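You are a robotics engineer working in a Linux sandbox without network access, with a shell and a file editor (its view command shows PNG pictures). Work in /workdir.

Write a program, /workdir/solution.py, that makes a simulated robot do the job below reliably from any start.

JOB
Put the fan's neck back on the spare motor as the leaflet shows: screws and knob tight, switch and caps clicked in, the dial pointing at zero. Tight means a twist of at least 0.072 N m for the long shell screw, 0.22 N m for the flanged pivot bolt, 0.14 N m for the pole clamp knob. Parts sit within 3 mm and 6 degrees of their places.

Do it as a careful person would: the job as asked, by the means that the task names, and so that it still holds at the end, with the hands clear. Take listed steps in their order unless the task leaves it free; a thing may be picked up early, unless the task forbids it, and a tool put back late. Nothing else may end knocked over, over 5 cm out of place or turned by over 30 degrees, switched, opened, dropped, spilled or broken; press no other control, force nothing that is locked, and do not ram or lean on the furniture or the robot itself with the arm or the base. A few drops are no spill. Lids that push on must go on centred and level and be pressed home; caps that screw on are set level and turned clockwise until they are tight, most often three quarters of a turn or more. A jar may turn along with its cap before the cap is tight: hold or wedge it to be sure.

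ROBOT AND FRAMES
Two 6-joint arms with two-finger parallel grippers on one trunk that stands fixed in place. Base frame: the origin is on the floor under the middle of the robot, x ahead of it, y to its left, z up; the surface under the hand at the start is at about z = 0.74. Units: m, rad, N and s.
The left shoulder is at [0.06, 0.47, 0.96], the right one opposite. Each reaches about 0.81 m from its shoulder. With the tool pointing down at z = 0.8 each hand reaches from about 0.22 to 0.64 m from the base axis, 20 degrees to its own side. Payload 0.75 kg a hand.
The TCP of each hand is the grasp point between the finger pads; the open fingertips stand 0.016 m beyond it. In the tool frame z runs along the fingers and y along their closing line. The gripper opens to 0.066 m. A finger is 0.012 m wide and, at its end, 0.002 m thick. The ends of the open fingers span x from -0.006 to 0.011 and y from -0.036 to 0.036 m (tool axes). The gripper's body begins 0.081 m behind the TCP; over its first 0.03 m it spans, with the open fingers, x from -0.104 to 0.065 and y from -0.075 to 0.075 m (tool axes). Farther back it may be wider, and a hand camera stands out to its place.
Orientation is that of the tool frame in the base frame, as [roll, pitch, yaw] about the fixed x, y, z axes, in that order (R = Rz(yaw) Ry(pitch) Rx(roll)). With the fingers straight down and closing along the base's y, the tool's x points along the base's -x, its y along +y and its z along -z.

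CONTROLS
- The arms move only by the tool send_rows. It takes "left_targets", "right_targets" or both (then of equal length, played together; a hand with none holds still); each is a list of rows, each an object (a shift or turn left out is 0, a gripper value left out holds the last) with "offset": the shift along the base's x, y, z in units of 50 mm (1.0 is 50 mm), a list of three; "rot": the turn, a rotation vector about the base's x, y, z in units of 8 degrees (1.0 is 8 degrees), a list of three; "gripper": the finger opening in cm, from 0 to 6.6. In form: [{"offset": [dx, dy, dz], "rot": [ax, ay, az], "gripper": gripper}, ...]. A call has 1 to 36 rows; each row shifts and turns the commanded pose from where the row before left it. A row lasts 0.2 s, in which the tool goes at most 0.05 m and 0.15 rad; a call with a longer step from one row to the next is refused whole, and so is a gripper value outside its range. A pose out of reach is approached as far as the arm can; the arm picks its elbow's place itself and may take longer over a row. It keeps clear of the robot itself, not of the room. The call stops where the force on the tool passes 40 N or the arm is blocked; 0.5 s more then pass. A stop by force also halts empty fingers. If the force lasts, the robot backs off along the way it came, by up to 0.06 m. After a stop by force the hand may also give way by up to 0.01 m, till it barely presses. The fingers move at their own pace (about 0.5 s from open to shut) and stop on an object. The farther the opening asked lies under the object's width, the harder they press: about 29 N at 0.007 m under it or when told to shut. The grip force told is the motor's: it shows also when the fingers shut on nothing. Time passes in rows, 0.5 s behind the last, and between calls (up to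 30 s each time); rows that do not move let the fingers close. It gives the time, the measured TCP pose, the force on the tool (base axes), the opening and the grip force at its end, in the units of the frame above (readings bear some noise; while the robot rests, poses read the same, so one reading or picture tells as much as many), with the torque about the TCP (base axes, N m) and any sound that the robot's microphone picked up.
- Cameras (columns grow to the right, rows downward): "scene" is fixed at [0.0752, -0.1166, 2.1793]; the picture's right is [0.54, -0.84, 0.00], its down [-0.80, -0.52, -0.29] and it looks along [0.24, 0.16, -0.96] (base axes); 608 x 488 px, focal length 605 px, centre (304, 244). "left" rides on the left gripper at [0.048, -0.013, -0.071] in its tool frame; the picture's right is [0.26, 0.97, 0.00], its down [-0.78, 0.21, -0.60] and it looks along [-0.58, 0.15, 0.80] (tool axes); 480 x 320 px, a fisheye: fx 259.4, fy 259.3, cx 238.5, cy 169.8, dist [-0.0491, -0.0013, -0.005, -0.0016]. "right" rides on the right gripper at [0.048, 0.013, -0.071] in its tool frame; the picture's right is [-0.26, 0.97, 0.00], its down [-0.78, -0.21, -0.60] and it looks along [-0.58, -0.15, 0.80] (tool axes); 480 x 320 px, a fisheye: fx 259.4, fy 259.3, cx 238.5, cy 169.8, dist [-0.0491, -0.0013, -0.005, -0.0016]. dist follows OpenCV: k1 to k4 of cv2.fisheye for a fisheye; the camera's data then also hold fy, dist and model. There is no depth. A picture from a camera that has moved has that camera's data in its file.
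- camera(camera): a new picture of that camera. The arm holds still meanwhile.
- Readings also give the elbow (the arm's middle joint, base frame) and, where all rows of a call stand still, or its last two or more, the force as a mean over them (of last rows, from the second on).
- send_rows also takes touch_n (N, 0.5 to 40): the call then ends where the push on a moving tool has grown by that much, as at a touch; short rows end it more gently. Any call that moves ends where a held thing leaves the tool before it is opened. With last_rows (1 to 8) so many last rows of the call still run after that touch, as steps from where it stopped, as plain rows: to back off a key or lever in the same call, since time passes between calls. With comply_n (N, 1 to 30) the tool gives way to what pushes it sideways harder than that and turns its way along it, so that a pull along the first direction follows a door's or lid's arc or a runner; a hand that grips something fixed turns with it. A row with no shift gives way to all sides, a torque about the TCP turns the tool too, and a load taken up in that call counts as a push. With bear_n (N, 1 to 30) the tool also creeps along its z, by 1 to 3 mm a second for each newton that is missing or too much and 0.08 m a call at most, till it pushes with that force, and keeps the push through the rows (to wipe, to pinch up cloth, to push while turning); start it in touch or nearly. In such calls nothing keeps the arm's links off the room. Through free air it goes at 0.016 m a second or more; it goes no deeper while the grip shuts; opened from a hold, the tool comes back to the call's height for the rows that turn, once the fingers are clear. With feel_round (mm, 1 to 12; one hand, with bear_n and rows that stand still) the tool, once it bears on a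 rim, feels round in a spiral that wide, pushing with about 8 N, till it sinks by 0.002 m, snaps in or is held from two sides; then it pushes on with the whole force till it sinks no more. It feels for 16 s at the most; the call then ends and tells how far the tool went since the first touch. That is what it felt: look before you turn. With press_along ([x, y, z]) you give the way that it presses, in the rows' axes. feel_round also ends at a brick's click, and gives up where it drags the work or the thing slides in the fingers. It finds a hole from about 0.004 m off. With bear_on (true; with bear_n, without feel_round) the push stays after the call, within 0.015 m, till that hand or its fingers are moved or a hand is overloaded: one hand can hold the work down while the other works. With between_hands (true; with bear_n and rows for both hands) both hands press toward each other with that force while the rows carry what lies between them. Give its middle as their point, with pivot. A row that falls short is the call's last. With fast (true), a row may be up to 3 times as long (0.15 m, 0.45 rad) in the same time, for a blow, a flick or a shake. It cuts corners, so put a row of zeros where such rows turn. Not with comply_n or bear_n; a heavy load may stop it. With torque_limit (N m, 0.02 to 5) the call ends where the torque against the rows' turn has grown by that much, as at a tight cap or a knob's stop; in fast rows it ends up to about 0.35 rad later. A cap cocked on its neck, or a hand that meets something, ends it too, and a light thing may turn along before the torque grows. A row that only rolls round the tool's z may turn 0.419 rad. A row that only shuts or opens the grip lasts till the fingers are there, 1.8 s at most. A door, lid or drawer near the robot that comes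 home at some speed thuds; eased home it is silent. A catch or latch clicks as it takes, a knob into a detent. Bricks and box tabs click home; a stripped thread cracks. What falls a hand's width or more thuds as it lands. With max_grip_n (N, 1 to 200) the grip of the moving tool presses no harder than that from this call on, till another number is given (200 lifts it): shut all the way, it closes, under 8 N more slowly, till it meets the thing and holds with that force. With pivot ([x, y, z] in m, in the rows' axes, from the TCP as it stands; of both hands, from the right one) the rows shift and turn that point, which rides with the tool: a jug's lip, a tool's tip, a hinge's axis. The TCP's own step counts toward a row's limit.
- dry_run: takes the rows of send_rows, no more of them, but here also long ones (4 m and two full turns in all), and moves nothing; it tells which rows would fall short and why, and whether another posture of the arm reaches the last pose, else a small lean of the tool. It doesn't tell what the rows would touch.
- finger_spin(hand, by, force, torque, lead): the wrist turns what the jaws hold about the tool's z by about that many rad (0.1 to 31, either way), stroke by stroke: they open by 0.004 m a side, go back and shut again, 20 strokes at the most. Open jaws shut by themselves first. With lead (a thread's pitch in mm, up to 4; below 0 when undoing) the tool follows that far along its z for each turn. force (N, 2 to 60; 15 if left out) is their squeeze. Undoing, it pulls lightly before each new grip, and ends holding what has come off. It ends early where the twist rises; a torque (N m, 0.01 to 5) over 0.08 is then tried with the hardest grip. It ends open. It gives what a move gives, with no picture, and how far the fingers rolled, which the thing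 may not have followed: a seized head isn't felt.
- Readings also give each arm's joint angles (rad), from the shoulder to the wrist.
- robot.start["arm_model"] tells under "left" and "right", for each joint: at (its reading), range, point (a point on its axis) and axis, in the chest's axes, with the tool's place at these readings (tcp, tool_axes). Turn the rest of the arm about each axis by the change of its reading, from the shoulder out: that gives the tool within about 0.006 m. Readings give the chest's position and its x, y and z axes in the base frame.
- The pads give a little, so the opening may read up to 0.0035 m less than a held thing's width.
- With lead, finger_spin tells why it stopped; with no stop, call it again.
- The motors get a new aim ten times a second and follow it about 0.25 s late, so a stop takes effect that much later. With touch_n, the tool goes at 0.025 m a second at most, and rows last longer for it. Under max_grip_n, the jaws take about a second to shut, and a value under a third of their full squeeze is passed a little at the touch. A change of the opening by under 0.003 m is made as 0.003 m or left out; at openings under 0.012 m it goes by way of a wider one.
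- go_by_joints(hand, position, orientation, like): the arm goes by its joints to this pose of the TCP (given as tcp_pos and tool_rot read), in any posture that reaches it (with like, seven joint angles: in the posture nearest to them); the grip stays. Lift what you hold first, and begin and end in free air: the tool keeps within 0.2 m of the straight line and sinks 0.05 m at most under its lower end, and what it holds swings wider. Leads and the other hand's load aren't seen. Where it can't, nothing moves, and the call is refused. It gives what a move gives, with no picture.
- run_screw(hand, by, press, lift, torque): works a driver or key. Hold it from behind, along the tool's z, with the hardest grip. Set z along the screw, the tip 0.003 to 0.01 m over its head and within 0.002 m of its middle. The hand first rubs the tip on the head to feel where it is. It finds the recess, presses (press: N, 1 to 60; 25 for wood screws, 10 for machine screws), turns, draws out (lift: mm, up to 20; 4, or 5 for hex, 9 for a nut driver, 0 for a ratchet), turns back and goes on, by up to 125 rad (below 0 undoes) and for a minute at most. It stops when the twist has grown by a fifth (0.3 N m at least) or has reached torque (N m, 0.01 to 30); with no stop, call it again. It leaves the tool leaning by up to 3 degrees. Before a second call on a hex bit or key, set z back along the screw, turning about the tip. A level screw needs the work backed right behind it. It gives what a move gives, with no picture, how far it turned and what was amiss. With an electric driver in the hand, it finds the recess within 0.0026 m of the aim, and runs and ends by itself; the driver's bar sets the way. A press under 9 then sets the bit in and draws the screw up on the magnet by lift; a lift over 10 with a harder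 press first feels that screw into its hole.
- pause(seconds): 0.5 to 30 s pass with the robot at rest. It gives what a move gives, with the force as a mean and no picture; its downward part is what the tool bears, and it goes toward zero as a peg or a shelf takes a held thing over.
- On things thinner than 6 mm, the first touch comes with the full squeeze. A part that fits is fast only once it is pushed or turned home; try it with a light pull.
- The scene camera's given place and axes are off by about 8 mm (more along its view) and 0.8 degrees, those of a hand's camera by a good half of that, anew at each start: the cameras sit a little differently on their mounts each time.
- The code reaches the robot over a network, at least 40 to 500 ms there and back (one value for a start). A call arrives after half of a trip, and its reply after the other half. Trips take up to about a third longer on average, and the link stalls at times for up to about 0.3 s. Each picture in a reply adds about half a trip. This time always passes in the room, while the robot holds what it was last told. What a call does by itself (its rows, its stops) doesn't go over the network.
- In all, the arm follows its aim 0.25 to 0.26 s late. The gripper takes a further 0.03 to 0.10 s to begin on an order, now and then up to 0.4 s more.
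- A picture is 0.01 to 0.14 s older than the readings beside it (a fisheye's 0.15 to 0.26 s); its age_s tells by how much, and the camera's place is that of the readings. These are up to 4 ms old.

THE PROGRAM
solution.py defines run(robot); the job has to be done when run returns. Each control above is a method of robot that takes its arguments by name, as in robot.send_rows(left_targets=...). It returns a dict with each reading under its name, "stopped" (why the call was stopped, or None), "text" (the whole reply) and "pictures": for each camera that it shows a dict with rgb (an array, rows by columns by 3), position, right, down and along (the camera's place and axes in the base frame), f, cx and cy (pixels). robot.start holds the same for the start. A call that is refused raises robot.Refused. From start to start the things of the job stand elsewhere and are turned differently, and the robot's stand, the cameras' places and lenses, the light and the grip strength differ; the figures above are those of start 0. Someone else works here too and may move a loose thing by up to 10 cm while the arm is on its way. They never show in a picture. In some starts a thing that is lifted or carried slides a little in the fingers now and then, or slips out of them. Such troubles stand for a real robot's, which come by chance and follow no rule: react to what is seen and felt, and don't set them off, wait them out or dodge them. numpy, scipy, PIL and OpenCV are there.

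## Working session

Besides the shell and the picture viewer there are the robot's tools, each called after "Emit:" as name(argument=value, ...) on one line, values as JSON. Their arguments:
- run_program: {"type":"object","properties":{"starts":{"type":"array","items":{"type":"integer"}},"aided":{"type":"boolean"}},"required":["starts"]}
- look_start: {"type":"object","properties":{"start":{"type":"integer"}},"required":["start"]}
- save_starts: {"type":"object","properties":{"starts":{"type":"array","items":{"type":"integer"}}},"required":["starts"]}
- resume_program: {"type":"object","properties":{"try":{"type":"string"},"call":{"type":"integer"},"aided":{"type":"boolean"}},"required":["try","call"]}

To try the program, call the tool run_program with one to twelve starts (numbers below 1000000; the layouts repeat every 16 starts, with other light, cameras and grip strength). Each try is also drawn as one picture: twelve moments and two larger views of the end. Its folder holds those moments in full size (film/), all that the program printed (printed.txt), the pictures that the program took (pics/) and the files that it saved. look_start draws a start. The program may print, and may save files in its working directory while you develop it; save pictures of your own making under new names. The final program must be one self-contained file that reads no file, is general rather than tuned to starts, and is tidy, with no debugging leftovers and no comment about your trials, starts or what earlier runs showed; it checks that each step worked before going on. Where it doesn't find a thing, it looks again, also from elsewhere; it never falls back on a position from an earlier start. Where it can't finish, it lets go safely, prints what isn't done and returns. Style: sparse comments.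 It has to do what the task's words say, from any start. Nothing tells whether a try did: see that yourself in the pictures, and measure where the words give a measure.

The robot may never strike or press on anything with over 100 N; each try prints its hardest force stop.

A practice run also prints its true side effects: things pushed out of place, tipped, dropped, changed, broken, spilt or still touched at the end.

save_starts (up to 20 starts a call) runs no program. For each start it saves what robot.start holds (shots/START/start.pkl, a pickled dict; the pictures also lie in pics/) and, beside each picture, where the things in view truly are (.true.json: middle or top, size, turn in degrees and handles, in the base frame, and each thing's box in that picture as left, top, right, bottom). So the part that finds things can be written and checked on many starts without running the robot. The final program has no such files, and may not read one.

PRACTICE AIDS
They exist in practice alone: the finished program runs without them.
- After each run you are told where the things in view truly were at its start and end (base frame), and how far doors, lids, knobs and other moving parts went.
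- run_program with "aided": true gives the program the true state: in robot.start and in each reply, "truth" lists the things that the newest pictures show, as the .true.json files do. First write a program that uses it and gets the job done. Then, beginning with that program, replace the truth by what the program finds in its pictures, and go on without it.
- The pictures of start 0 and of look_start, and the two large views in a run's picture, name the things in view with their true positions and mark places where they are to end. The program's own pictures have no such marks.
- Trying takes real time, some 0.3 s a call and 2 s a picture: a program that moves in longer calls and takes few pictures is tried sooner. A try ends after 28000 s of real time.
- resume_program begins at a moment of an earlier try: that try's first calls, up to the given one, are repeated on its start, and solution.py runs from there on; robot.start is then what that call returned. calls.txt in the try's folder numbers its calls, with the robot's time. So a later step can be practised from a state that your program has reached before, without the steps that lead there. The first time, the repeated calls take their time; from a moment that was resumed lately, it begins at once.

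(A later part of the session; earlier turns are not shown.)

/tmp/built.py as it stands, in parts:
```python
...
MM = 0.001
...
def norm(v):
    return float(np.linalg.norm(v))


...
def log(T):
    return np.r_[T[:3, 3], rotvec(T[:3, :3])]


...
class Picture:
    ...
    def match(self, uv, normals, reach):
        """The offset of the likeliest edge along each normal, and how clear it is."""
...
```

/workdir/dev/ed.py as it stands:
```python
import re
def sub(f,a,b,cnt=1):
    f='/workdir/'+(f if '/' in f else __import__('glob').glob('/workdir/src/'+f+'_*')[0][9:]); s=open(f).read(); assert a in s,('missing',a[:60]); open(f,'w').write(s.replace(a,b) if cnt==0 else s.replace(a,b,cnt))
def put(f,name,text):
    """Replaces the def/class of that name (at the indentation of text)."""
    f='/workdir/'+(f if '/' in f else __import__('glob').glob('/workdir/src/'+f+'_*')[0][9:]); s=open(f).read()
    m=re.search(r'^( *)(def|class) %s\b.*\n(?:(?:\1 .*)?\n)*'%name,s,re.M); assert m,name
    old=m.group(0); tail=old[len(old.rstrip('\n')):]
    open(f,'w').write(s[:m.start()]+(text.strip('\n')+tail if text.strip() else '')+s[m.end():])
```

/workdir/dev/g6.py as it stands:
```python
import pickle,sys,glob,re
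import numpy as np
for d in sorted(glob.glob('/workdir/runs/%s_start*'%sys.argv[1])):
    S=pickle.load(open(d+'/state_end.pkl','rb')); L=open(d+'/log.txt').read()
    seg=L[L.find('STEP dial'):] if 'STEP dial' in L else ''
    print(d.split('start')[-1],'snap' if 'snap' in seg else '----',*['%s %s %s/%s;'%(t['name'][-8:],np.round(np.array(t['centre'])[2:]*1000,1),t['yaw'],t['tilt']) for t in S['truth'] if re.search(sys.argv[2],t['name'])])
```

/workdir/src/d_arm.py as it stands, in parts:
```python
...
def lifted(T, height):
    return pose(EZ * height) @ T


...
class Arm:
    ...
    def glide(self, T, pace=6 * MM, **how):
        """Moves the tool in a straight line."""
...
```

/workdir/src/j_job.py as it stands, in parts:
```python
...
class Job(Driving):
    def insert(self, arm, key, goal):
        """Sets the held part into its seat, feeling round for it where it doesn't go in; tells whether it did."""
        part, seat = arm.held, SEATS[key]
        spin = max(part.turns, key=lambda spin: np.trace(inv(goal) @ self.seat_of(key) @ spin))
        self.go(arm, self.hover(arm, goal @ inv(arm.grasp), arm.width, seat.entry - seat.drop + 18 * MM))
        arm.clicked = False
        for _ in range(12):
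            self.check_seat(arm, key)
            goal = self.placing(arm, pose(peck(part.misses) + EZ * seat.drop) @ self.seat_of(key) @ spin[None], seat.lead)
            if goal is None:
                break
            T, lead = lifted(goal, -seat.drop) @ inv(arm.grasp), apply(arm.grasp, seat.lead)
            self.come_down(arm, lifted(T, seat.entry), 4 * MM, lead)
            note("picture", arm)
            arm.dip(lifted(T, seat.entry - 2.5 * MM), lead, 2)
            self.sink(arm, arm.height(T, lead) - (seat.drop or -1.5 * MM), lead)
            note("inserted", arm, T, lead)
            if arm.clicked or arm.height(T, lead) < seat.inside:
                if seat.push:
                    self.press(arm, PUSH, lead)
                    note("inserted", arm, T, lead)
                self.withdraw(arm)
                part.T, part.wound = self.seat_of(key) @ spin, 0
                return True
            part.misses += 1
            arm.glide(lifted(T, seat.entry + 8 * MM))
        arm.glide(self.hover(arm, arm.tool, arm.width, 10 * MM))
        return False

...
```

```bash
cd /workdir/dev; cat > /tmp/e.py <<'EOF'
from ed import *
sub('j','''arm.glide(lifted(T, seat.entry + 8 * MM))''','''arm.glide(lifted(T, seat.entry + (8 + 6 * part.slender) * MM))''')
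EOF
PYTHONPATH=. python /tmp/e.py; grep -n -A16 "def recheck_grasp" ../src_037/g_hands*; grep -n -B3 -A3 "self.recheck_grasp" ../src_037/*; for r in ../runs/03[57]_*; do echo $r $(sed -n '/STEP bush/,/STEP cap/p' $r/log.txt | sed 's/.*Fz-\?[0-9]*;//' | awk '/route/{printf "\n   R %s %s t%s", $7,$8,$10} /gripped/{printf " g(w%s)", $(NF-2)} /inserted/{split($4,a,","); printf " i%s/%s", a[3], $NF} /heard/{printf " [%s]", $5} / grasp /{printf " s%s", $9}'); done | cut -c9-330
```

```text
78:    def recheck_grasp(self, arm, T, before):
79-        """Steel hardly shows before the white shells, so a slide that is seen there is measured again at another pose."""
80-        here, slid, arm.grasp = arm.tool, arm.grasp, before
81-        self.go(arm, T)
82-        self.check_grasp(arm, self.look(arm), slid)
83-        self.go(arm, here)
84-
85-    def seat_of(self, key):
86-        seat = SEATS[key]
87-        return self.parts.get(seat.base, self.bench).T @ seat.T
88-
89-    def check_seat(self, arm, key):
90-        """Measures afresh what the hand holds and the shell that bears a part's seat."""
91-        picture = self.look(arm)
92-        if arm.held is not None:
93-            self.check_grasp(arm, picture)
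94-        if SEATS[key].base:
../src_037/j_job.py-17-            before = arm.grasp
../src_037/j_job.py-18-            self.check_seat(arm, key)
../src_037/j_job.py-19-            if part.colour == STEEL and norm(apply(arm.grasp - before, seat.lead)) > 3 * MM:
../src_037/j_job.py:20:                self.recheck_grasp(arm, fetched, before)
../src_037/j_job.py-21-            goal = self.placing(arm, pose(peck(part.misses) + EZ * seat.drop) @ self.seat_of(key) @ spin[None], seat.lead)
../src_037/j_job.py-22-            if goal is None:
../src_037/j_job.py-23-                break
035_start100 R left direct t15 g(w9.9) s0.12 s0.14 i5.8/135.5 s0.30 i5.9/135.7 s0.32 i5.1/135.0 s0.33 i5.7/135.2 s0.30 i5.8/135.4 s0.33 i5.8/135.0 s0.31 i5.4/135.0 s0.32 i5.4/135.1 s0.27 i5.7/135.2 s0.32 i0.2/129.8 [snap] i-0.6/129.0
035_start101 R right via t0 g(w10.0) s0.25 R left direct t0 R right via t7 g(w10.2) s0.18 R left direct t45 g(w10.1) s0.18 s0.41 i5.6/132.9 s0.40 i5.3/132.8 s0.43 i5.3/132.7 s0.38 i5.6/133.3 s0.39 i3.6/131.4 [snap] i-1.1/126.8
035_start102 R left direct t0 g(w10.6) s0.15 s0.19 i0.4/132.5 [snap] i-0.3/131.7
035_start103 R left direct t0 g(w10.9) s0.25 s0.30 i5.3/137.7 s0.41 i0.3/133.3 [snap] i-1.4/131.6
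035_start104 R left direct t0 g(w10.9) s0.16 s0.33 i5.8/138.2 s0.36 i4.9/137.7 s0.34 i0.3/133.0 [snap] i-1.1/131.6
035_start107 R left direct t0 g(w10.4) s0.17 s0.22 i0.2/133.5 [snap] i-0.7/132.5
035_start108 R right via t0 g(w10.5) s0.20 R left direct t0 g(w10.3) s0.20 s0.20 i1.8/132.5 [snap] i0.2/130.9
035_start109
035_start111 R left direct t8 g(w10.5) s0.13 s0.16 i3.9/136.2 [snap] i-0.9/131.3
035_start97 R left direct t7 g(w10.4) s0.24 s0.29 i6.0/137.3 s0.40 i6.6/137.6 s0.42 i4.3/135.8 s0.41 i5.9/136.5 s0.36 i6.8/137.8 s0.38 i5.6/137.0 s0.42 i6.0/137.3 s0.37 i0.8/132.0 [snap] i0.8/131.9
035_start98 R left direct t0 g(w10.6) s0.24 s0.30 i3.3/137.8 i2.6/137.1 R left direct t11 g(w14.7) s0.36 s0.39 i5.4/136.3 s0.51 i5.6/137.4 s0.47 i4.7/137.1 s0.42 i3.9/137.2 i-1.6/131.7 [snap] i-1.8/139.7
035_start99 R left direct t0 g(w10.5) s0.24 s0.26 i0.6/130.6 [snap] i-1.0/129.0
037_start112 R right via t0 g(w10.1) s0.23 R left direct t0 g(w10.1) s0.22 s0.24 i5.7/137.7 s0.39 i5.5/137.3 s0.39 i6.3/138.1 s0.42 i6.9/138.5 s0.42 i0.4/132.9 [snap] i-0.7/131.9
037_start113 R left direct t8 g(w9.9) s0.13 s0.31 i6.1/136.4 s0.34 i4.0/135.9 i-3.5/128.3 [thud] R left via t1 g(w15.0) i-12.8/128.2 R left via t0 g(w9.9) s0.16 R left direct t45 g(w9.9) s0.16 s0.40 i5.5/135.9 s0.11 i5.5/135.7 s0.19 i6.9/136.7 s0.20 i5.6/136.0 s0.17 i5.1/135.4 s0.21 i4.6/135.2 s0.21 i6.5/137.0 s0.18 i4.5
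037_start114 R left direct t0 g(w9.6) s0.13 s0.15 i5.5/137.8 s0.36 i5.5/137.8 s0.35 i5.9/137.6 s0.39 i6.0/137.6 s0.38 i5.2/137.0 s0.42 i5.8/137.1 s0.41 i5.5/136.7 s0.40 i5.6/136.5 s0.37 i6.7/138.1 s0.35 i6.0/137.2 s0.38 i5.9/137.2 s0.40 i5.7/137.2 R left direct t0 g(w9.6) s0.08 s0.41 i4.9/136.5 s0.36 i5.4/137.3 s0.40 i0.
037_start116 R left direct t8 g(w10.6) s0.21 s0.16 i4.7/137.3 s0.35 i0.2/132.6 [snap] i-1.1/131.3
037_start117
037_start118 R left direct t0 g(w9.9) s0.20 s0.20 i5.1/137.1 s0.33 i4.8/136.6 s0.35 i5.2/137.4 s0.31 i4.7/137.4 s0.39 i2.9/135.8 [snap] i-1.6/131.3
037_start119 R left direct t0 g(w9.8) s0.18 s0.23 i4.4/136.3 s0.40 i5.2/137.1 s0.43 i5.4/136.8 s0.43 i1.1/133.4 [snap] i-0.9/131.4
037_start121 R left direct t22 g(w9.6) s0.27 s0.38 i4.9/134.1 s0.37 i5.1/134.2 s0.33 i5.7/134.3 s0.38 i6.1/134.5 s0.32 i0.9/128.9 [snap] i0.5/128.4
037_start122 R right via t0 g(w9.6) s0.21 R left direct t7 g(w9.6) s0.28 s0.27 i5.3/136.2 s0.37 i6.0/136.7 s0.36 i3.4/135.7 [snap] i-1.5/130.7
037_start124 R right via t0 g(w10.1) s0.30 R left direct t0 g(w10.1) s0.21 s0.39 i6.3/139.2 s0.38 i5.9/138.9 s0.41 i6.3/139.0 s0.40 i5.1/138.0 s0.35 i0.5/133.6 [snap] i-0.5/132.6
037_start125 R right direct t22 g(w10.9) s0.15 s0.28 i5.7/138.1 s0.29 i1.6/134.1 [snap] i-0.9/131.6
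037_start126 R left direct t22 g(w10.1) s0.23 s0.27 i5.6/134.6 s0.31 i5.6/134.4 s0.38 i3.8/133.0 [snap] i-0.9/128.4
```

```bash
cd /workdir/dev; cat > g8.py <<'EOF'
import sys,glob,re,numpy as np
for f in sorted(glob.glob('/workdir/runs/%s_*/log.txt'%sys.argv[1])):
    prev=''
    for l in open(f):
        l=re.sub(r'.*Fz-?\d*;','',l)
        m=re.match(r'(\d+) \d+s grasp (.*) n (\d+) score (\S+) moved (\S+) (\S+) est-true (\S+) tilt (\S+)',l)
        if m:
            v=[np.array(list(map(float,m.group(i).split(',')))) for i in(5,6,7)]
            if 'driver' not in m.group(2) and 'screw' not in m.group(2) and (np.linalg.norm(v[0])>2.2 or np.linalg.norm(v[1])>7):
                print(f[14:26],m.group(1),m.group(2)[:9],'after',prev,'n',m.group(3),m.group(4),'mv %.1f %.0f'%(np.linalg.norm(v[0]),np.linalg.norm(v[1])),'err %.1f->%.1f'%(np.linalg.norm(v[2]-v[0]),np.linalg.norm(v[2])),m.group(8))
            prev='grasp'
        elif ' gripped' in l: prev='grip'
        elif ' inserted' in l: prev='ins'
EOF
python g8.py '03[57]' | sort -k3,3 -s | cut -c1-120; python g6.py 037 'bush|upper|top' | head -30
```

```text
035_start98/ 298 capacitor after ins n 128 0.40 mv 2.3 7 err 1.2->2.0 7/2
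037_start116 321 capacitor after ins n 118 0.37 mv 2.1 8 err 3.5->1.7 8/7
035_start99/ 1080 clamp kno after grasp n 153 0.31 mv 3.1 2 err 3.2->1.9 1/1
037_start118 1288 clamp kno after grip n 153 0.23 mv 1.9 7 err 2.4->0.6 144/148
037_start122 1498 clamp kno after grasp n 132 0.37 mv 2.6 3 err 3.1->1.0 2/1
035_start100 925 cord bush after grasp n 90 0.14 mv 2.2 0 err 0.7->2.1 1/0
035_start98/ 1065 cord bush after grasp n 115 0.39 mv 1.7 13 err 1.5->0.5 13/12
037_start113 1498 cord bush after grasp n 136 0.40 mv 3.1 19 err 0.7->3.4 19/4
037_start113 1611 cord bush after ins n 155 0.17 mv 3.2 1 err 3.9->5.7 1/25
037_start113 1631 cord bush after ins n 149 0.18 mv 0.4 7 err 4.5->4.2 7/24
035_start101 155 lower she after grasp n 1460 0.48 mv 4.5 5 err 4.5->0.6 5/5
037_start116 141 lower she after grasp n 1503 0.50 mv 2.9 3 err 3.2->0.9 3/3
035_start101 129 pivot bol after grip n 111 0.18 mv 3.9 11 err 5.4->4.7 71/90
035_start102 775 pivot bol after grip n 70 0.26 mv 3.5 12 err 5.3->5.4 77/95
035_start107 864 pivot bol after grip n 62 0.18 mv 3.1 5 err 5.3->4.9 71/95
035_start108 1017 pivot bol after grasp n 129 0.63 mv 1.8 12 err 2.3->0.9 12/10
035_start98/ 851 pivot bol after grip n 120 0.39 mv 1.8 20 err 2.5->4.3 136/140
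035_start99/ 782 pivot bol after grip n 149 0.31 mv 1.5 9 err 1.5->1.3 69/72
037_start114 914 pivot bol after grip n 0 0.00 mv 5.8 12 err 6.1->8.8 70/94
037_start118 853 pivot bol after grip n 104 0.22 mv 1.7 36 err 5.6->5.2 160/177
037_start119 967 pivot bol after grip n 138 0.66 mv 3.0 9 err 0.7->3.0 80/71
037_start124 1193 pivot bol after grip n 139 0.47 mv 2.4 3 err 4.6->2.1 74/86
037_start124 1225 pivot bol after ins n 121 0.69 mv 2.6 12 err 2.9->1.7 12/11
037_start126 1113 pivot bol after grip n 28 0.19 mv 0.6 25 err 2.6->2.6 97/71
035_start104 355 pole slee after grip n 151 0.73 mv 3.3 3 err 2.9->1.7 87/4
035_start99/ 335 pole slee after grasp n 285 0.38 mv 2.6 1 err 5.0->2.6 89/1
037_start112 501 pole slee after grip n 316 0.53 mv 2.7 9 err 2.6->0.6 109/19
037_start124 346 pole slee after grip n 144 0.74 mv 10.5 2 err 11.4->1.0 105/29
037_start124 469 pole slee after grip n 305 0.53 mv 4.0 11 err 4.2->0.2 111/69
037_start112 245 switch after grip n 239 0.57 mv 1.4 9 err 2.4->1.0 90/90
037_start116 199 switch after grasp n 210 0.52 mv 2.4 4 err 3.3->1.3 4/2
037_start121 185 switch after grip n 243 0.53 mv 0.5 9 err 0.9->1.3 89/90
037_start122 319 switch after grasp n 225 0.38 mv 2.2 3 err 36.1->33.9 3/176
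037_start122 333 switch after ins n 225 0.36 mv 1.5 8 err 34.1->34.3 6/175
037_start122 347 switch after ins n 238 0.44 mv 2.8 2 err 32.2->34.0 3/178
037_start122 360 switch after ins n 241 0.39 mv 2.8 2 err 33.5->36.1 4/168
037_start122 374 switch after ins n 240 0.31 mv 4.5 3 err 34.5->39.0 5/149
037_start122 388 switch after ins n 233 0.25 mv 5.8 5 err 32.1->37.8 6/139
037_start126 233 switch after grasp n 236 0.62 mv 2.4 1 err 2.8->0.8 1/1
035_start102 363 upper she after grasp n 446 0.49 mv 2.4 2 err 3.3->1.1 1/0
035_start101 889 washer after grip n 185 0.36 mv 3.0 21 err 5.6->2.9 22/23
112 ---- ck shell [834.] -89.0/0; ord bush [856.] -25.0/0;
113 ---- ck shell [834.] -91.0/0; ord bush [748.] -48.0/90;
114 ---- ck shell [834.] -89.0/0; ord bush [856.] -119.0/0;
116 ---- ck shell [834.] -91.0/0; ord bush [856.] -165.0/0;
117 ---- ck shell [834.] -89.0/0; ord bush [749.] -112.0/0;
118 ---- ck shell [834.] -90.0/0; ord bush [856.] 55.0/0;
119 ---- ck shell [834.] -91.0/0; ord bush [856.] -141.0/0;
121 ---- ck shell [834.] -91.0/0; ord bush [856.] -19.0/0;
122 ---- ck shell [834.] -91.0/0; ord bush [856.] -135.0/0;
124 ---- ck shell [834.] -90.0/0; ord bush [856.] -47.0/0;
125 ---- ck shell [834.] -91.0/0; ord bush [856.] 171.0/0;
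126 ---- ck shell [834.] -90.0/0; ord bush [856.] 131.0/0;
```

```bash
cd /workdir/dev; W=150 ./L 037_start122 "STEP lower" "STEP terminal" | grep -v "refine lower shell n [0-9]* score 0.[3-9]" | head -75
```

```text
148 267s STEP lower real 339 cpu 38
148 267s route lower shell 0.01 left direct tilt 0 slope 0 w 39 open 46
158 282s gripped 0.3,0.9,0.2 rot 0.4,0.1,0.1 F -7.7,9.0,1.8 w 38.1 z 41.1
160 284s grasp lower shell n 1301 score 0.56 moved -0.7,0.8,-0.5 -0.1,-0.5,0.7 est-true 0.5,0.4,0.3 tilt 1/0 yaw 116/27.0
161 286s TEXT stopped in row 4 (left hand): the held thing left the tool; the commanded pose is now the measured one
162 287s TROUBLE the left arm was stopped
175 302s route lower shell 0.01 left direct tilt 0 slope 0 w 39 open 46
183 314s gripped 1.3,-0.9,-0.0 rot -0.2,-0.2,0.1 F -6.6,5.3,2.6 w 38.1 z 40.3
184 316s TEXT stopped in row 5 (left hand): the held thing left the tool; the commanded pose is now the measured one
185 317s TROUBLE the left arm was stopped
202 357s route lower shell 0.01 left direct tilt 0 slope 0 w 39 open 46
213 378s gripped -0.0,0.7,-0.0 rot 0.4,0.2,-0.2 F -0.4,1.3,4.1 w 38.1 z 40.2
215 379s grasp lower shell n 1301 score 0.58 moved -0.4,-0.6,-0.2 -0.3,-0.5,1.0 est-true 0.5,-0.3,-0.7 tilt 0/0 yaw 139/50.0
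218 387s grasp lower shell n 1299 score 0.58 moved -0.1,-0.0,-0.1 0.2,-0.0,-0.0 est-true -0.1,-0.1,0.3 tilt 0/1 yaw -1/-90.0
228 397s inserted -0.4,0.3,-0.0 rot 0.9,-0.4,-0.4 F 4.5,-6.9,8.6 w 38.1 z 85.9
232 401s RESULT lower est-true 0.4,-1.0,-0.3 tilt 0/0 yaw -0/-91.0
232 401s STEP switch real 504 cpu 48
232 401s route switch 1.00 right via tilt 7 slope -7 w 28 open 36
238 418s refine switch n 259 score 0.32 moved 0.5,0.9,-0.2 0.1,-0.7,0.1 est-true 0.2,1.6,-0.2 tilt 89/90 yaw 14/-23.0
242 423s gripped -0.3,-0.7,0.3 rot -0.2,-0.2,-0.3 F -6.4,-7.6,3.7 w 27.8 z 26.5
244 425s grasp switch n 291 score 0.30 moved -0.1,0.1,-0.6 0.1,6.1,-0.6 est-true -0.3,0.9,-0.1 tilt 89/90 yaw 59/-109.0
255 440s refine switch n 239 score 0.50 moved 0.3,1.1,0.0 -0.0,-0.0,0.9 est-true 0.1,0.3,-0.2 tilt 90/90 yaw -19/-89.0
255 440s route switch 1.53 left direct tilt 37 slope 0 w 28 open 34
261 456s refine switch n 220 score 0.06 moved -1.7,0.2,0.0 0.0,0.0,0.7 est-true -19.6,-98.5,-0.2 tilt 90/90 yaw 156/-81.0
261 456s TROUBLE the switch isn't where it was
276 487s route switch 0.02 left via tilt 0 slope -0 w 28 open 34
281 499s refine switch n 246 score 0.30 moved 0.2,-0.4,0.1 0.7,-0.1,0.1 est-true -4.5,33.7,-0.1 tilt 89/90 yaw 97/-81.0
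289 506s gripped -0.4,1.8,-1.0 rot 0.3,0.3,-0.4 F -4.6,5.5,2.4 w 26.9 z 25.7
291 508s grasp switch n 261 score 0.31 moved 0.3,0.9,-0.1 -1.1,0.7,-1.2 est-true -5.2,33.0,-0.4 tilt 90/90 yaw -175/-136.0
302 520s refine switch n 255 score 0.27 moved -0.3,-0.3,0.0 0.0,-0.0,1.6 est-true -0.0,33.0,-0.2 tilt 90/90 yaw 54/-88.0
302 520s route switch 2.00 left direct tilt 45 slope -0 w 28 open 34
306 533s refine switch n 225 score 0.38 moved -1.1,-0.2,-0.2 0.7,-0.3,-0.4 est-true -1.1,32.8,-0.4 tilt 89/90 yaw 69/-88.0
313 540s gripped 0.9,-0.3,-0.2 rot 0.0,-0.7,-0.2 F 1.9,0.9,1.2 w 26.9 z 20.5
315 542s grasp switch n 233 score 0.39 moved -0.4,0.5,-0.3 0.9,-0.7,-0.1 est-true -1.5,33.9,-0.9 tilt 88/90 yaw 57/6.0
319 552s grasp switch n 225 score 0.38 moved -0.1,-0.2,-2.2 3.1,-0.0,0.8 est-true -1.0,-2.4,33.8 tilt 3/176 yaw -91/90.0
331 564s inserted 0.4,-10.3,32.2 rot 8.0,-6.7,-0.8 F -10.1,5.2,11.9 w 26.9 z 119.1
333 565s grasp switch n 225 score 0.36 moved 0.0,-1.5,-0.0 7.9,0.1,1.0 est-true 0.3,-4.3,34.0 tilt 6/175 yaw -90/91.0
345 577s inserted 0.9,-11.5,31.4 rot 10.1,-7.2,-0.7 F -0.9,-0.6,14.2 w 26.9 z 118.1
347 579s grasp switch n 238 score 0.44 moved 0.2,2.2,1.8 -0.9,0.4,1.2 est-true -0.1,1.5,34.0 tilt 3/178 yaw -89/90.0
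358 590s inserted 1.3,-11.7,34.8 rot 11.6,-8.1,-0.5 F -4.3,0.2,8.5 w 26.9 z 118.0
360 592s grasp switch n 241 score 0.39 moved -0.2,1.0,2.6 -1.8,-0.4,-0.1 est-true -0.8,-1.8,36.0 tilt 4/168 yaw -91/88.0
372 604s inserted -2.7,-14.3,27.0 rot 18.9,-13.3,-1.2 F -5.3,0.2,13.4 w 26.9 z 108.0
374 606s grasp switch n 240 score 0.31 moved -0.4,-0.9,4.4 -2.8,-0.1,-0.4 est-true -1.7,-10.0,37.7 tilt 5/149 yaw -93/86.0
386 620s inserted -10.1,-17.6,20.6 rot 34.7,-25.5,-1.0 F -11.8,5.8,11.4 w 26.9 z 97.2
388 622s grasp switch n 233 score 0.25 moved -0.5,-1.1,5.7 -3.4,-0.7,-3.3 est-true -2.1,-12.3,35.7 tilt 6/139 yaw -96/85.0
398 640s refine switch n 228 score 0.08 moved 1.6,4.0,-0.0 -0.0,0.0,-3.6 est-true -38.3,-36.9,-0.3 tilt 90/90 yaw -136/46.0
398 640s TROUBLE the switch doesn't lie as it was set down
410 657s route switch 1.97 left direct tilt 45 slope -0 w 28 open 34
413 663s refine switch n 225 score 0.54 moved -0.1,-0.3,0.3 0.5,-0.2,-1.1 est-true 0.0,0.1,0.2 tilt 89/90 yaw 54/46.0
426 675s gripped -0.6,-0.1,-0.2 rot 0.1,0.6,0.5 F -4.5,0.4,4.0 w 26.9 z 21.0
428 676s grasp switch n 234 score 0.52 moved -0.1,0.1,-0.4 -0.3,-1.8,-0.5 est-true 0.0,0.2,-0.2 tilt 88/90 yaw 16/-127.0
431 685s grasp switch n 225 score 0.53 moved -0.1,0.2,0.3 1.1,0.2,0.9 est-true 0.3,0.4,-0.2 tilt 1/2 yaw -91/90.0
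447 698s inserted -0.4,-1.0,1.7 rot 0.1,-0.1,-0.1 F -3.0,3.1,9.1 w 26.9 z 86.2
449 700s TEXT heard: snap
450 700s inserted -0.6,0.1,0.0 rot 0.3,0.3,-0.1 F -9.3,4.9,7.0 w 26.9 z 84.5
453 706s RESULT switch est-true -0.2,0.9,-0.3 tilt 0/0 yaw -91/89.0
453 706s STEP terminal real 856 cpu 72
```

```bash
cd /workdir
cat src/h_search*
```

```text
# ---------------------------------------------------------------- looking for things

HIGH_VIEWS = ((0.33, 0.20, -10, 15), (0.42, 0.36, -80, 10), (0.50, 0.22, -150, 25), (0.33, 0.06, 40, 10))
# The switch takes the dial one way round only, but its four sides look alike. Its zero is taken to be on the side that it lies on,
# or if it stands, on the side that needs the least turn. Its x axis points away from that side.
AS_FOUND = np.array([0, -1, 3])


def pointing(T, pictures):
    """The dial's pose, turned so that its x axis lies along the white stripe."""
    turns = spun(2, np.arange(0, 360, 3) * DEG)
    spokes = (T @ turns @ np.array([[r * MM, 0, 23 * MM, 1] for r in (6, 8, 10, 12, 14)]).T).transpose(0, 2, 1)[..., :3]
    brightness = np.zeros(len(turns))
    for picture in pictures:
        uv = picture.project(apply(inv(picture.T), spokes)).astype("f4")
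        blue = cv2.remap(picture.rgb, uv, None, cv2.INTER_LINEAR)[..., 2].astype(float)
        brightness += np.median(blue - np.maximum(np.roll(blue, 7, 0), np.roll(blue, -7, 0)), 1)
    return T @ turns[brightness.argmax()]


def template(shape, rest):
    """Points in a resting shape, and points of free air beside it; thin limbs get more than their share."""
    step = np.clip(shape.radius / 20, 1.2 * MM, 2.5 * MM)
    corners = apply(rest, list(itertools.product(*zip(shape.low, shape.high))))
    plan = lattice(corners.min(0) - 9 * MM, corners.max(0) + 9 * MM, step) * [1, 1, 0]
    points = plan[:, :, None] + np.arange(step / 2, corners[:, 2].max(), step)[:, None] * EZ
    solid = shape.distance(apply(inv(rest), points)) < 0
    aside = ndimage.distance_transform_edt(~solid.any(2))[..., None] * step
    beside = (aside > 3.5 * MM) & (ndimage.distance_transform_edt(~solid) * step < 7.5 * MM)
    bulk = ndimage.gaussian_filter(solid * 1.0, 4 * MM / step)
    order = np.random.default_rng(0).exponential(size=solid.shape) * np.where(solid, bulk, 1)
    return [points[where][order[where].argsort()[:int(4000 * shape.radius)]] for where in (solid, beside)]


@functools.cache
def templates(part):
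    rests = [pose(apply(rest, part.shape.middle) * [-1, -1, 0]) @ rest for rest in part.rests]
    return [(rest, template(part.shape, rest)) for rest in rests]


class Volume:
    """Voxels over the table, with the share to which pictures show something there, its redness and its brightness."""

    STEP, LEVELS = 2.5 * MM, 30

    def __init__(self, ground, pictures, wood, things):
        self.ground, self.views = ground, []
        for picture in pictures:
            depth = picture.depth_map(wood, things)
            _, bare, far = picture.pixels(ground[::4, ::4].reshape(-1, 3), depth)
            if len(far) > 30:
                self.views.append((picture, depth, picture.tints(bare)))
        rough = self.sample(ground[::2, ::2, None] + np.array([3, 10, 20])[:, None] * MM * EZ)[..., 0].max(-1)
        rough = cv2.resize(rough, None, fx=2, fy=2)[:ground.shape[0], :ground.shape[1]]
        near = ndimage.distance_transform_edt(rough < 0.2) * self.STEP + (ground[..., 2] > TABLE + 47 * MM)
        self.places = np.c_[np.argwhere(near < 10 * MM), ((ground[near < 10 * MM, 2] - TABLE) / self.STEP).round().astype(int)]
        feet = ground[near < 16 * MM] * [1, 1, 0] + TABLE * EZ
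        self.voxels = np.zeros((*ground.shape[:2], self.LEVELS, 3), "f4")
        self.voxels[near < 16 * MM] = self.sample(feet[:, None] + (np.arange(self.LEVELS)[:, None] + 0.5) * self.STEP * EZ, 0.4)

    def sample(self, points, unseen=0.0):
        flat = points.reshape(-1, 3)
        sums, weights = np.zeros((len(flat), 3), "f4"), np.full(len(flat), 0.03, "f4")
        sums[:, 0] = weights * (1 - unseen) ** 2
        for picture, depth, tints in self.views:
            ids, pixels, far = picture.pixels(flat, depth)
            values, weight = tints[pixels], np.minimum(0.22 / far, 1) ** 3
            values[:, 0] = (1 - values[:, 0]) ** 2
            sums[ids] += values * weight[:, None]
            weights[ids] += weight
        sums /= weights[:, None]
        sums[:, 0] = 1 - np.sqrt(sums[:, 0])
        return sums.reshape(points.shape)

    def merits(self, part, points):
        """For each place, how well a template laid there agrees with what shows."""
        strides = np.array([self.voxels.shape[1] * self.LEVELS, self.LEVELS, 1])
        voxels, places = self.voxels.reshape(-1, 3), (self.places @ strides)[:, None]
        inner, outer = (np.floor(p / self.STEP + [0.5, 0.5, 0]).astype(int) @ strides for p in points)
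        first = voxels.take(places + inner[:16], 0, mode="clip").mean(1)
        merits = 1 / (1 + (((first[:, 1:] - part.colour) / [0.3, 1.5]) ** 2).sum(1) ** 2)
        likely = merits * first[:, 0] > 0.15
        inside, outside = (voxels.take(3 * (places[likely] + offsets), mode="clip").mean(1) for offsets in (inner, outer))
        merits[likely] *= inside - outside
        return merits * likely

    def guesses(self, part, count):
        """The likeliest poses of a part in each way that it can rest, each with its template."""
        for rest, points in templates(part) if len(self.places) else ():
            fold = part.fold if abs(rest[2, 2]) > 0.99 else 1
            yaws = np.arange(0, 360 / fold, 15 if part.shape.radius < 0.05 else 6)
            merits = np.array([self.merits(part, [apply(turn(EZ, yaw), p) for p in points]) for yaw in yaws])
            least = max(0.1, 0.35 * merits.max())
            for _ in range(count):
                i, j = np.unravel_index(merits.argmax(), merits.shape)
                near = np.linalg.norm(self.places[:, :2] - self.places[j, :2], axis=1) * self.STEP < max(part.shape.radius, 22 * MM)
                for opposite in range(1 + (fold == 1)):
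                    if opposite:
                        i, j = np.unravel_index((merits * near * (np.abs(wrap(yaws - yaws[i])) > 70)[:, None]).argmax(), merits.shape)
                    if merits[i, j] > least:
                        yield pose(self.ground[tuple(self.places[j, :2])]) @ turn(EZ, yaws[i]) @ rest, [apply(inv(rest), p) for p in points]
                merits[:, near] = 0

    def showing(self, point, count=4):
        """The pictures that show a point from nearest."""
        found = [p for p, depth, _ in self.views if len(p.pixels(point[None], depth)[0])]
        return sorted(found, key=lambda p: norm(p.T[:3, 3] - point))[:count]


class Search(Hands):
    def register(self, arm, pictures):
        """Finds the cradle in an arm's first pictures and calibrates the arm on it; tells whether they agree."""
        if self.bench.T is None:
            guesses = [pose(p) for p in lattice((0.43, -0.02), (0.56, 0.41), 0.06).reshape(-1, 3)]
        else:
            guesses = [self.bench.T @ shift(x, y) for x, y in ((0, 0), (30, 0), (-30, 0), (0, 30), (0, -30))]
        for yaw in (0, -12, 12, -24, 24):
            fits = [(arm.compare(p, self.bench.shape, T @ turn(EZ, yaw), [], **WIDE_SEARCH), p) for p in pictures for T in guesses]
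            fit, best = max(fits, key=lambda found: (found[0].score - 0.2) * found[0].count ** 0.5)
            note("register", fit.score, fit.count, np.array(sorted([f.score * 100 for f, _ in fits if f.count > 100])[::-1]))
            if fit.score > 0.3 and fit.count > 150:
                break
        else:
            return False
        first = self.bench.T is None
        if first:
            self.bench.T = pose([*fit.T[:2, 3], TABLE]) @ turn(EZ, heading(fit.T[:3, 0]))
        agreed = arm.learn(best, self.bench.T, fit) + sum(self.sight_bench(p) for p in pictures if p is not best)
        for _ in range(3 * first):
            self.bench.T = arm.recentre() @ self.bench.T
        self.driver.T = self.bench.T @ DRIVER_HOLE
        return agreed >= 3

    def volume(self, pictures, low, high):
        return Volume(self.floor(lattice(low, high, Volume.STEP)), pictures, (self.wood, self.bench.T), self.things())

    def find_leaflet(self, pictures):
        """Slides the leaflet's foot about till it covers no wood and has wood before and beside it."""
        rough, self.leaflet.T = self.leaflet.T, None
        low = rough[:2, 3] - (0.2, 0.32)
        volume = self.volume(pictures, low, low + (0.36, 0.5))
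        covered = volume.sample(volume.ground, 0.5)[..., 0]
        guesses = np.array([rough @ shift(x, y) @ turn(EZ, a) for x in range(-10, 150, 6) for y in range(-50, 70, 10) for a in range(-16, 17, 2)])
        merits = 0
        for sign, x, y in ((1, -90, -202), (-1, -103, -218)):
            points = np.vstack([line((x, y, 0), (x, 100, 0), 8), line((x, y, 0), (0, y, 0), 8)])[:, :3]
            cells = ((guesses[:, :2, :3] @ points.T + guesses[:, :2, 3:] - low[:, None]) / Volume.STEP).transpose(1, 0, 2)
            merits = merits + sign * ndimage.map_coordinates(covered, cells, order=0, cval=0.5).mean(1)
        note("leaflet", merits.max())
        self.leaflet.T, self.leaflet.sure = guesses[merits.argmax()] if merits.max() > 0.3 else rough, True

    def identify(self, parts, volume):
        """Gives each of the parts the pose that the pictures bear out best, if any."""
        found = []
        for part in parts:
            guesses = list(volume.guesses(part, 3 + 12 // len(parts) if part.shape.radius < 0.05 else 3))
            if part is self.parts["knob"]:
                guesses += [(self.bench.T @ KNOB_HOLE @ turn(EZ, a), template(part.shape, np.eye(4))) for a in (0, 22)]
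            for T, (inner, outer) in guesses:
                views = volume.showing(apply(T, part.shape.middle) + 8 * MM * EZ)
                if part is self.parts["dial"]:
                    T = pointing(T, views)
                fit = Fit(part.shape, T, part.doubt(T, (2.5, 2.5, 0.7), (0.7, 0.7, 10)), views, self.things(), (2, 1))
                if fit.count > 90 and fit.score > 0.17:
                    filled = volume.sample(apply(fit.T, np.vstack([inner, outer])), 0.4)[:, 0]
                    merit = filled[:len(inner)].mean() - filled[len(inner):].mean()
                    found.append(((fit.score - 0.12) * fit.count ** 0.3 + 2 * merit, part, fit, views))
        note("found", found)
        for worth, part, fit, views in sorted(found, key=lambda f: -f[0]):
            if part.T is None and worth > 1.25 and not self.clashes(part, fit.T):
                leaning = Fit(part.shape, fit.T, part.doubt(fit.T, (1.5, 1.5, 2.5), (12, 12, 5)), views, self.things(), (2, 1, 1))
                part.T, part.sure = part.facing(leaning.T if leaning.score > 1.2 * fit.score else fit.T, AS_FOUND), worth > 2.1

    def locate(self, pictures, low, high):
        """Looks in a patch of the table for all parts that have no pose: the big ones first, the faint steel ones last."""
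        for wanted in ((WHITE,), (BLACK, GREY, RED, BROWN, ORANGE), (STEEL,)):
            parts, before = [], None
            while parts != before:
                before, parts = parts, [p for p in self.parts.values() if p.T is None and p.colour in wanted]
                if parts and parts != before:
                    self.identify(parts, self.volume(pictures, low, high))

    def find_screws(self, pictures, least):
        """Looks for the screws in their rack."""
        for key, hole in SCREW_HOLES.items():
            part, T = self.parts[key], self.bench.T @ hole
            if part.T is None:
                nearest = sorted(pictures, key=lambda p: -len(p.visible(part.shape, T, self.things())))[:4]
                fit = Fit(part.shape, T, part.doubt(T, 0.7, 0.5), nearest, self.things(), (2, 1))
                note("rack", fit.score, fit.count)
                if fit.score >= least:
                    part.T, part.sure = T, fit.score > 0.25

    def clashes(self, part, T):
        """Whether a part at that pose would share its place with another."""
        def covers(a, A, b, B):
            gap = apply(inv(A) @ B, b.middle) - a.middle
            return norm(gap) < 12 * MM or (np.abs(gap) < 0.4 * (a.high - a.low)).all()

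        others = [(p.shape, p.T) for p in self.parts.values() if p.T is not None and p.shape.radius < 0.05]
        return any(covers(part.shape, T, *other) or covers(*other, part.shape, T) for other in others)

    def floor(self, points):
        """The points, moved up or down onto the table or the fixture that stands there."""
        local = apply(inv(self.bench.T), points.reshape(-1, 3)) * [1, 1, 0]
        origin = local.mean(0) + 8 * EZ
        rays = unit(local - origin)
        depth = np.minimum(self.bench.shape.hit(origin, rays), -8 / rays[:, 2])
        return apply(self.bench.T, origin + rays * depth[:, None]).reshape(points.shape)

    def viewpoints(self, low, high, count=220):
        """Pairs of an arm and joint values from which its camera can safely look down on a patch."""
        found = []
        for arm in self.free_arms():
            draws = self.random.uniform([*low - 0.06, TABLE + 0.08, -np.pi, -0.5, -0.45], [*high + 0.03, TABLE + 0.25, np.pi, 0.8, 0.45], (3000, 6))
            tools = spun(2, draws[:, 3]) @ spun(1, draws[:, 4]) @ spun(0, draws[:, 5]) @ DOWN
            tools[:, :3, 3] = draws[:, :3]
            q = arm.joints(tools)
            q = q[arm.allows(q) & (arm.stretch(q) < REACH - 15 * MM) & (np.abs(q[:, 5]) < 2.6) & (np.abs(q[:, 3]) < 1)][:2 * count]
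            if len(q):
                found += [(arm, v) for v in q[self.clearance(arm, q, WIDEST, self.things(), enough=30 * MM) > 29 * MM][:count]]
        return found

    def coverage(self, arm, q, cells, sharp):
        """How well a picture from there would show each of the cells: fully from the distance `sharp` or nearer."""
        picture = copy.copy(arm.lens)
        picture.q, picture.width, picture.blockers = q, WIDEST, []
        arm.place(picture)
        X, rays = apply(inv(picture.T), cells), cells - picture.T[:3, 3]
        distance = np.linalg.norm(X, axis=1)
        worth = np.minimum((sharp / distance) ** 2, 1) * -rays[:, 2] / distance * picture.inside(picture.project(X), 20) * (distance < 0.42)
        ids = np.flatnonzero(worth)
        for aside in (-6 * MM, 6 * MM):
            worth[ids] *= ~picture.hidden(X[ids] + aside * EX, self.things(self.leaflet))
        return worth

    def tour(self, cells, need, count, sharp):
        """Takes pictures that between them show the cells in need, and lessens the need by what they show."""
        pool = self.viewpoints(cells[need > 0, :2].min(0), cells[need > 0, :2].max(0))
        worths = np.array([self.coverage(arm, q, cells, sharp) for arm, q in pool])
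        eyes = np.array([arm.eye(q)[:3, 3] for arm, q in pool])
        chosen, fresh, pictures = [], np.ones(len(pool)), []
        for _ in range(min(count, len(pool))):
            best = int(((worths @ need + 1e-6) * fresh).argmax())
            chosen.append(pool[best])
            need *= 1 - 0.7 * worths[best]
            fresh = np.minimum(fresh, np.linalg.norm(eyes - eyes[best], axis=1) / 0.1)
        while chosen:
            chosen.sort(key=lambda view: (view[0] is not self.busy, np.abs(view[1] - view[0].q) @ [3, 3, 3, 1, 1, 1]))
            arm, q = chosen.pop(0)
            try:
                self.go(arm, arm.true(q), WIDEST)
            except Trouble as trouble:
                note("TROUBLE", trouble)
            pictures.append(self.look(arm))
        for picture in pictures:
            picture.arm.place(picture)
        return pictures

    def patch(self, middle, size):
        """The corners of a square about a point, cut to the part of the table where things can lie, and cells on it."""
        corners = apply(self.bench.T, np.array([[TOP[0][0], -620, 0], [230, 540, 0]]) * MM)[:, :2]
        middle = np.clip(middle[:2], *corners)
        low, high = np.clip([middle - size, middle + size], *corners)
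        cells = self.floor(lattice(low, high, 0.01 + 0.01 * min(size, 0.6))).reshape(-1, 3)
        return low, high, cells[cells[:, 2] < TABLE + 47 * MM] + 8 * MM * EZ

    def seek(self, wanted, middle, size, count, pictures=()):
        """Looks over a patch till the wanted parts are found, then more closely at whatever else shows there."""
        low, high, cells = self.patch(middle, size)
        need = np.exp(-(np.linalg.norm(cells - middle, axis=1) / size) ** 2)
        pictures = [*pictures, *self.tour(cells, need, count, 0.25)]
        if not self.leaflet.sure:
            self.find_leaflet(pictures)
        for again in (True, True, False):
            for picture in pictures:
                picture.arm.place(picture)
            self.find_screws(pictures, 0 if again else 0.2)
            self.locate(pictures, low, high)
            doubtful = [part for part in wanted if part.T is None or not part.sure]
            if not again or not doubtful:
                break
            if all(part.T is not None for part in doubtful):
                spots = np.array([apply(part.T, part.shape.middle) + 5 * MM * EZ for part in doubtful])
                pictures += self.tour(spots, np.ones(len(spots)), 1 + len(spots), 0.14)
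                for part in doubtful:
                    part.T = None
                self.find_screws(pictures, 0.2)
                self.locate(pictures, low, high)
                if all(part.T is not None for part in doubtful):
                    break
            unexplained = self.volume(pictures, low, high).voxels[..., 0].max(2)
            index = ((cells[:, :2] - low) / Volume.STEP).T
            need += ndimage.map_coordinates(ndimage.maximum_filter(unexplained, 5), index, order=0) > 0.45
            pictures += self.tour(cells, need, 2 + count // 3, 0.18)
        return all(part.T is not None for part in wanted)

    def regain(self, part):
        """Finds a part that has been moved or dropped, and checks on its loose neighbours."""
        middle = apply(self.bench.T if part.T is None else part.T, part.shape.middle)
        for size, count in ((0.14, 3), (0.3, 6), (1.2, 14)):
            low, high, _ = self.patch(middle, size)
            before = {p: p.T for p in self.parts.values()
                      if p is part or p.T is not None and not p.fitted and np.all((p.T[:2, 3] > low + 0.03) & (p.T[:2, 3] < high - 0.03))}
            for p in before:
                p.T = None
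            found = self.seek([part], middle, size, count)
            for p, T in before.items():
                p.T = T if p.T is None else p.facing(p.T, AS_FOUND if T is None else T[:3, 0])
            if found:
                return
        raise Trouble(f"the {part.name} can't be found")

    def survey(self):
        """Calibrates both arms on the cradle and finds all parts."""
        for arm in self.arms:
            arm.jump(self.parked(arm))
        pictures = self.calibrate(self.arms[0], 1) + self.calibrate(self.arms[1], -1)
        self.leaflet.T = self.bench.T @ shift(140, 340)
        self.seek(list(self.parts.values()), apply(self.bench.T, [-0.08, -0.15, 0]), 0.75, 14, pictures)

    def calibrate(self, arm, side):
        known = self.bench.T
        for aside in (0, -0.05, 0.05):
            pictures = []
            for x, y, yaw, lean in HIGH_VIEWS:
                self.go(arm, pose([x, side * (y + aside), TABLE + 0.28]) @ turn(EZ, side * yaw + 400 * aside) @ turn(EY, lean) @ DOWN, WIDEST)
                pictures.append(arm.picture())
                note("fingers", arm.sight_fingers(pictures[-1]).score)
            for picture in pictures:
                arm.place(picture)
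            if self.register(arm, pictures):
                return pictures
            arm.forget()
            self.bench.T = known
        raise Trouble("the cradle with the motor can't be found")
```

```bash
cd /workdir/dev; cat lib.py; cat t8.py; grep -n "def about" -A4 ../src/a_geom*; grep -n "class Shape" -A22 ../src/a_geom*; grep -n "class Fit" -A12 ../src/c_vision*; grep -n "WIDE_SEARCH =" ../src/*
```

```text
import glob,re,sys,time,pickle,json,os
sys.path.insert(0,'/workdir/dev')
def source(): return re.sub(r'~(?=-?\d)','',''.join(open(f).read() for f in sorted(glob.glob('/workdir/src/[a-y]_*.py'))))
open('/tmp/built.py','w').write(source()); exec(compile(source(),'/tmp/built.py','exec'))
def note(*a): pass
from tl import ld,tagged,grid,lab,show
np.set_printoptions(linewidth=220,suppress=True,precision=2)
class Stub:
    class Refused(Exception): pass
    def __init__(s,start): s.start=start; s.next=None
    def camera(s,camera): return {'pictures':{camera:s.next}}
def replay(arm,d):
    arm.robot.next=d; arm.width=d['read'][arm.side+'_width']; return arm.picture()
def overlay(p,items,k=2,crop=None,size=None,others=()):
    uv=[p.trace(p.visible(sh,T,[it for j,it in enumerate(items) if j!=i]+list(others),1.5 if k>4 else 3),T)[0] for i,(sh,T) in enumerate(items)]
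    uv=np.vstack(uv) if uv else np.zeros((0,2))
    H,W=p.rgb.shape[:2]; c=np.array([(W-1)/2,(H-1)/2]) if crop is None else np.array(crop); size=size or (int(W*k),int(H*k))
    M=np.array([[-k,0,size[0]/2+k*c[0]],[0,-k,size[1]/2+k*c[1]]],float)
    im=cv2.warpAffine(p.rgb[:,:,::-1].copy(),M,size,flags=cv2.INTER_CUBIC)
    for q in uv@M[:,:2].T+M[:,2]: cv2.circle(im,tuple(np.round(q*8).astype(int)),6,(255,255,0),-1,cv2.LINE_AA,3)
    return im
exec(open('/workdir/dev/aid.py').read())
def shot(s):
    d=pickle.load(open(f'/workdir/shots/{s}/start.pkl','rb')); T={}
    for k in ('scene','left','right'):
        for t in json.load(open(f'/workdir/shots/{s}/pics/000_{k}.true.json'))['things']: T[t['name']]=t
    return d,list(T.values())
def calls(run):
    f=open(glob.glob('/workdir/runs/'+run)[0]+'/calls.pkl','rb'); L=[]
    try:
        while True: L.append(pickle.load(f))
    except (EOFError,pickle.UnpicklingError): return L
def world(run,key='end'):
    """Job with the calibration of a snapshot, and all pictures of the run by call number."""
    d=glob.glob('/workdir/runs/'+run)[0]; S=pickle.load(open(f'{d}/state_{key}.pkl','rb')); job=Job(Stub(S['start'])); job.bench.T=S['bench']
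    for k,v in S['parts'].items(): job.parts[k].T,job.parts[k].sure,job.parts[k].fitted=(*v,False)[:3]
    job.leaflet.T=S.get('leaflet'); job.driver.T=S.get('driver',job.bench.T@DRIVER_HOLE); job.truth=S.get('truth')
    for a,x in zip(job.arms,S['arms']): a.__dict__.update(x)
    P={}
    for n,name,k,r in calls(run):
        if name=='camera' and k['camera']!='scene':
            a=job.arms[k['camera']=='right']; a.read(last); a.robot.next=r['pictures'][a.side]; P[n]=a.picture(); P[n].truth=r.get('truth')
        elif 'clock' in r: last=r
    return job,P
def zoom(p,X,k,size=(700,700),items=(),others=()): return overlay(p,list(items),k,p.project(apply(inv(p.T),np.array(X))),size,others)
def rec(s):
    job,P=world(f'02[12]_start{s}'); job.truth=pickle.load(open(glob.glob(f'/workdir/runs/02[12]_start{s}')[0]+'/state_end.pkl','rb'))['truth']; return job,list(P.values())
def cases(run,what=None):
    """Yields (job in the recorded state, case, latest picture of the arm)."""
    L=calls(run); job=Job(Stub(L[0][3])); pics={}
    for n,name,k,r in L:
        if name=='camera': pics[n]=(k['camera'],r['pictures'][k['camera']],last,r.get('truth'))
        elif 'clock' in r: last=r
    def pic(n):
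        side,d,last,tr=pics[n]; a=job.arms[side=='right']; a.read(last); a.robot.next=d; p=a.picture(); p.truth=tr; p.n=n
        if a.held is not None: p.blockers.append((a.held.shape,inv(a.eye(None))@a.grasp))
        return p
    job.pic,job.pics=pic,pics; job.s=int(run.split('start')[1])
    for c in pickle.load(open(f'/workdir/cases/{run}.pkl','rb')):
        if what and c['what'] not in what: continue
        job.bench.T,job.driver.T,job.leaflet.T=c['bench'],c['driver'],c['leaflet']
        for k,v in c['parts'].items(): job.parts[k].T,job.parts[k].sure,job.parts[k].fitted=v
        for a,x,h in zip(job.arms,c['arms'],c['held']): a.__dict__.update(x); a.held=dict(job.parts,driver=job.driver)[h[0]] if h else None
        if c['side']: job.busy=job.arms[c['side']=='right']
        c['key']=(c['held'][c['side']=='right'] or [None])[0]
        yield job,c
def truth_err(job,c,key,T):
    part=job.parts[key]; x,y={2:(0,.1),7:(0,.1),8:(0,.1),3:(-.05,.15),6:(-.05,.15),9:(-.05,.15),4:(0,.2),10:(0,-.05),11:(0,.15),12:(0,.05),13:(0,-.1),15:(-.05,.05)}.get(job.s%16,(0,0))
    m=apply(pose([.51+x,.13+y,TABLE])@inv(job.bench.T)@T,part.shape.middle); ts=[t for t in c['truth'] if NAMES.get(t['name'],'screw' if 'shell screw' in t['name'] else '')==key.rstrip('12')]
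    t=min(ts,key=lambda t:norm(m-t['centre'])); return (m-t['centre'])*1e3,t
# t8.py run:state:key ... : route in a recorded state
from lib import *
for a in sys.argv[1:]:
    run,st,key=a.split(':'); room,P=world(run,st); p=room.parts[key]
    for a_ in room.arms: a_.held=None
    for i in range(3):
        t0=time.time(); t,stops=room.route(p,lifted(room.seat_of(key),SEATS[key].drop)@p.turns)
        if not np.isfinite(t.cost): print(a,'inf'); continue
        q=t.arm.joints(t.tool[None])
        print(a,'%.1f'%t.cost,t.arm.side,'via' if stops else 'direct','tilt %.0f az %.0f slope %.0f w %.0f open %.0f bite %.1f spare %.1f q4 %.2f q5 %.1f'%(angle(t.tool[:3,2],-EZ),heading(t.tool[:3,2]),t.tool[2,1]/DEG,p.widths[t.grip]*1e3,t.opening*1e3,p.bite(t.tool[None],p.widths[[t.grip]])[0]*1e3,room.clearance(t.arm,q,t.opening,room.things(p))[0]*1e3,q[0,4],q[0,5]),(apply(t.tool,PAD)-apply(p.T,p.shape.middle))*1e3,'%.1fs'%(time.time()-t0))
74:def about(point, w):
75-    R = rot(w)
76-    return pose(point - R @ point, R)
77-
78-
281:class Shape:
282-    """Solids, and marks: further edges drawn on them."""
283-
284-    def __init__(self, solids, marks=()):
285-        self.solids, self.marks = solids, list(marks)
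286-        self.lows, self.highs = np.array([(s.corners.min(0), s.corners.max(0)) for s in solids]).transpose(1, 0, 2)
287-        self.low, self.high = self.lows.min(0), self.highs.max(0)
288-        self.middle = (self.low + self.high) / 2
289-        self.radius = norm(self.high - self.low) / 2
290-
291-    def hit(self, origin, rays):
292-        middles, sizes = (self.lows + self.highs) / 2 - origin, (self.highs - self.lows) / 2
293-        passing = np.maximum(middles @ rays.T, 0) ** 2 > (middles ** 2 - sizes ** 2).sum(1)[:, None]
294-        depth = np.full(len(rays), np.inf)
295-        for solid, ids in zip(self.solids, map(np.flatnonzero, passing)):
296-            if len(ids):
297-                depth[ids] = np.minimum(depth[ids], solid.hit(origin, rays[ids]))
298-        return depth
299-
300-    def distance(self, points):
301-        return np.min([s.distance(points) for s in self.solids], 0)
302-
303-    def edges(self, eye):
152:class Fit:
153-    """Lays a shape on the edges in pictures, starting from pose T with covariance cov in the shape's frame."""
154-
155-    def __init__(self, shape, T, cov, pictures, others, blurs=(1,), reaches=(3, 2, 1.5)):
156-        self.T, self.information, self.score, self.count = T, np.zeros((6, 6)), 0.0, 0
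157-        values, vectors = np.linalg.eigh(cov)
158-        root = vectors * np.sqrt(np.maximum(values, 0))
159-        views = self.views(shape, pictures, others)
160-        for stage, blur in enumerate(blurs if views else ()):
161-            self.search(views, root * 0.45 ** stage, blur, 0.004 * (stage == 0))
162-        if views and max(np.abs(p.trace(e[:1], T)[0] - p.trace(e[:1], self.T)[0]).max() for p, e in views) > 3:
163-            views = self.views(shape, pictures, others)
164-        for reach in reaches if views else ():
../src/c_vision.py:9:WIDE_SEARCH = dict(blurs=(8, 4, 2, 1), reaches=(5, 3, 2, 1.5))
```

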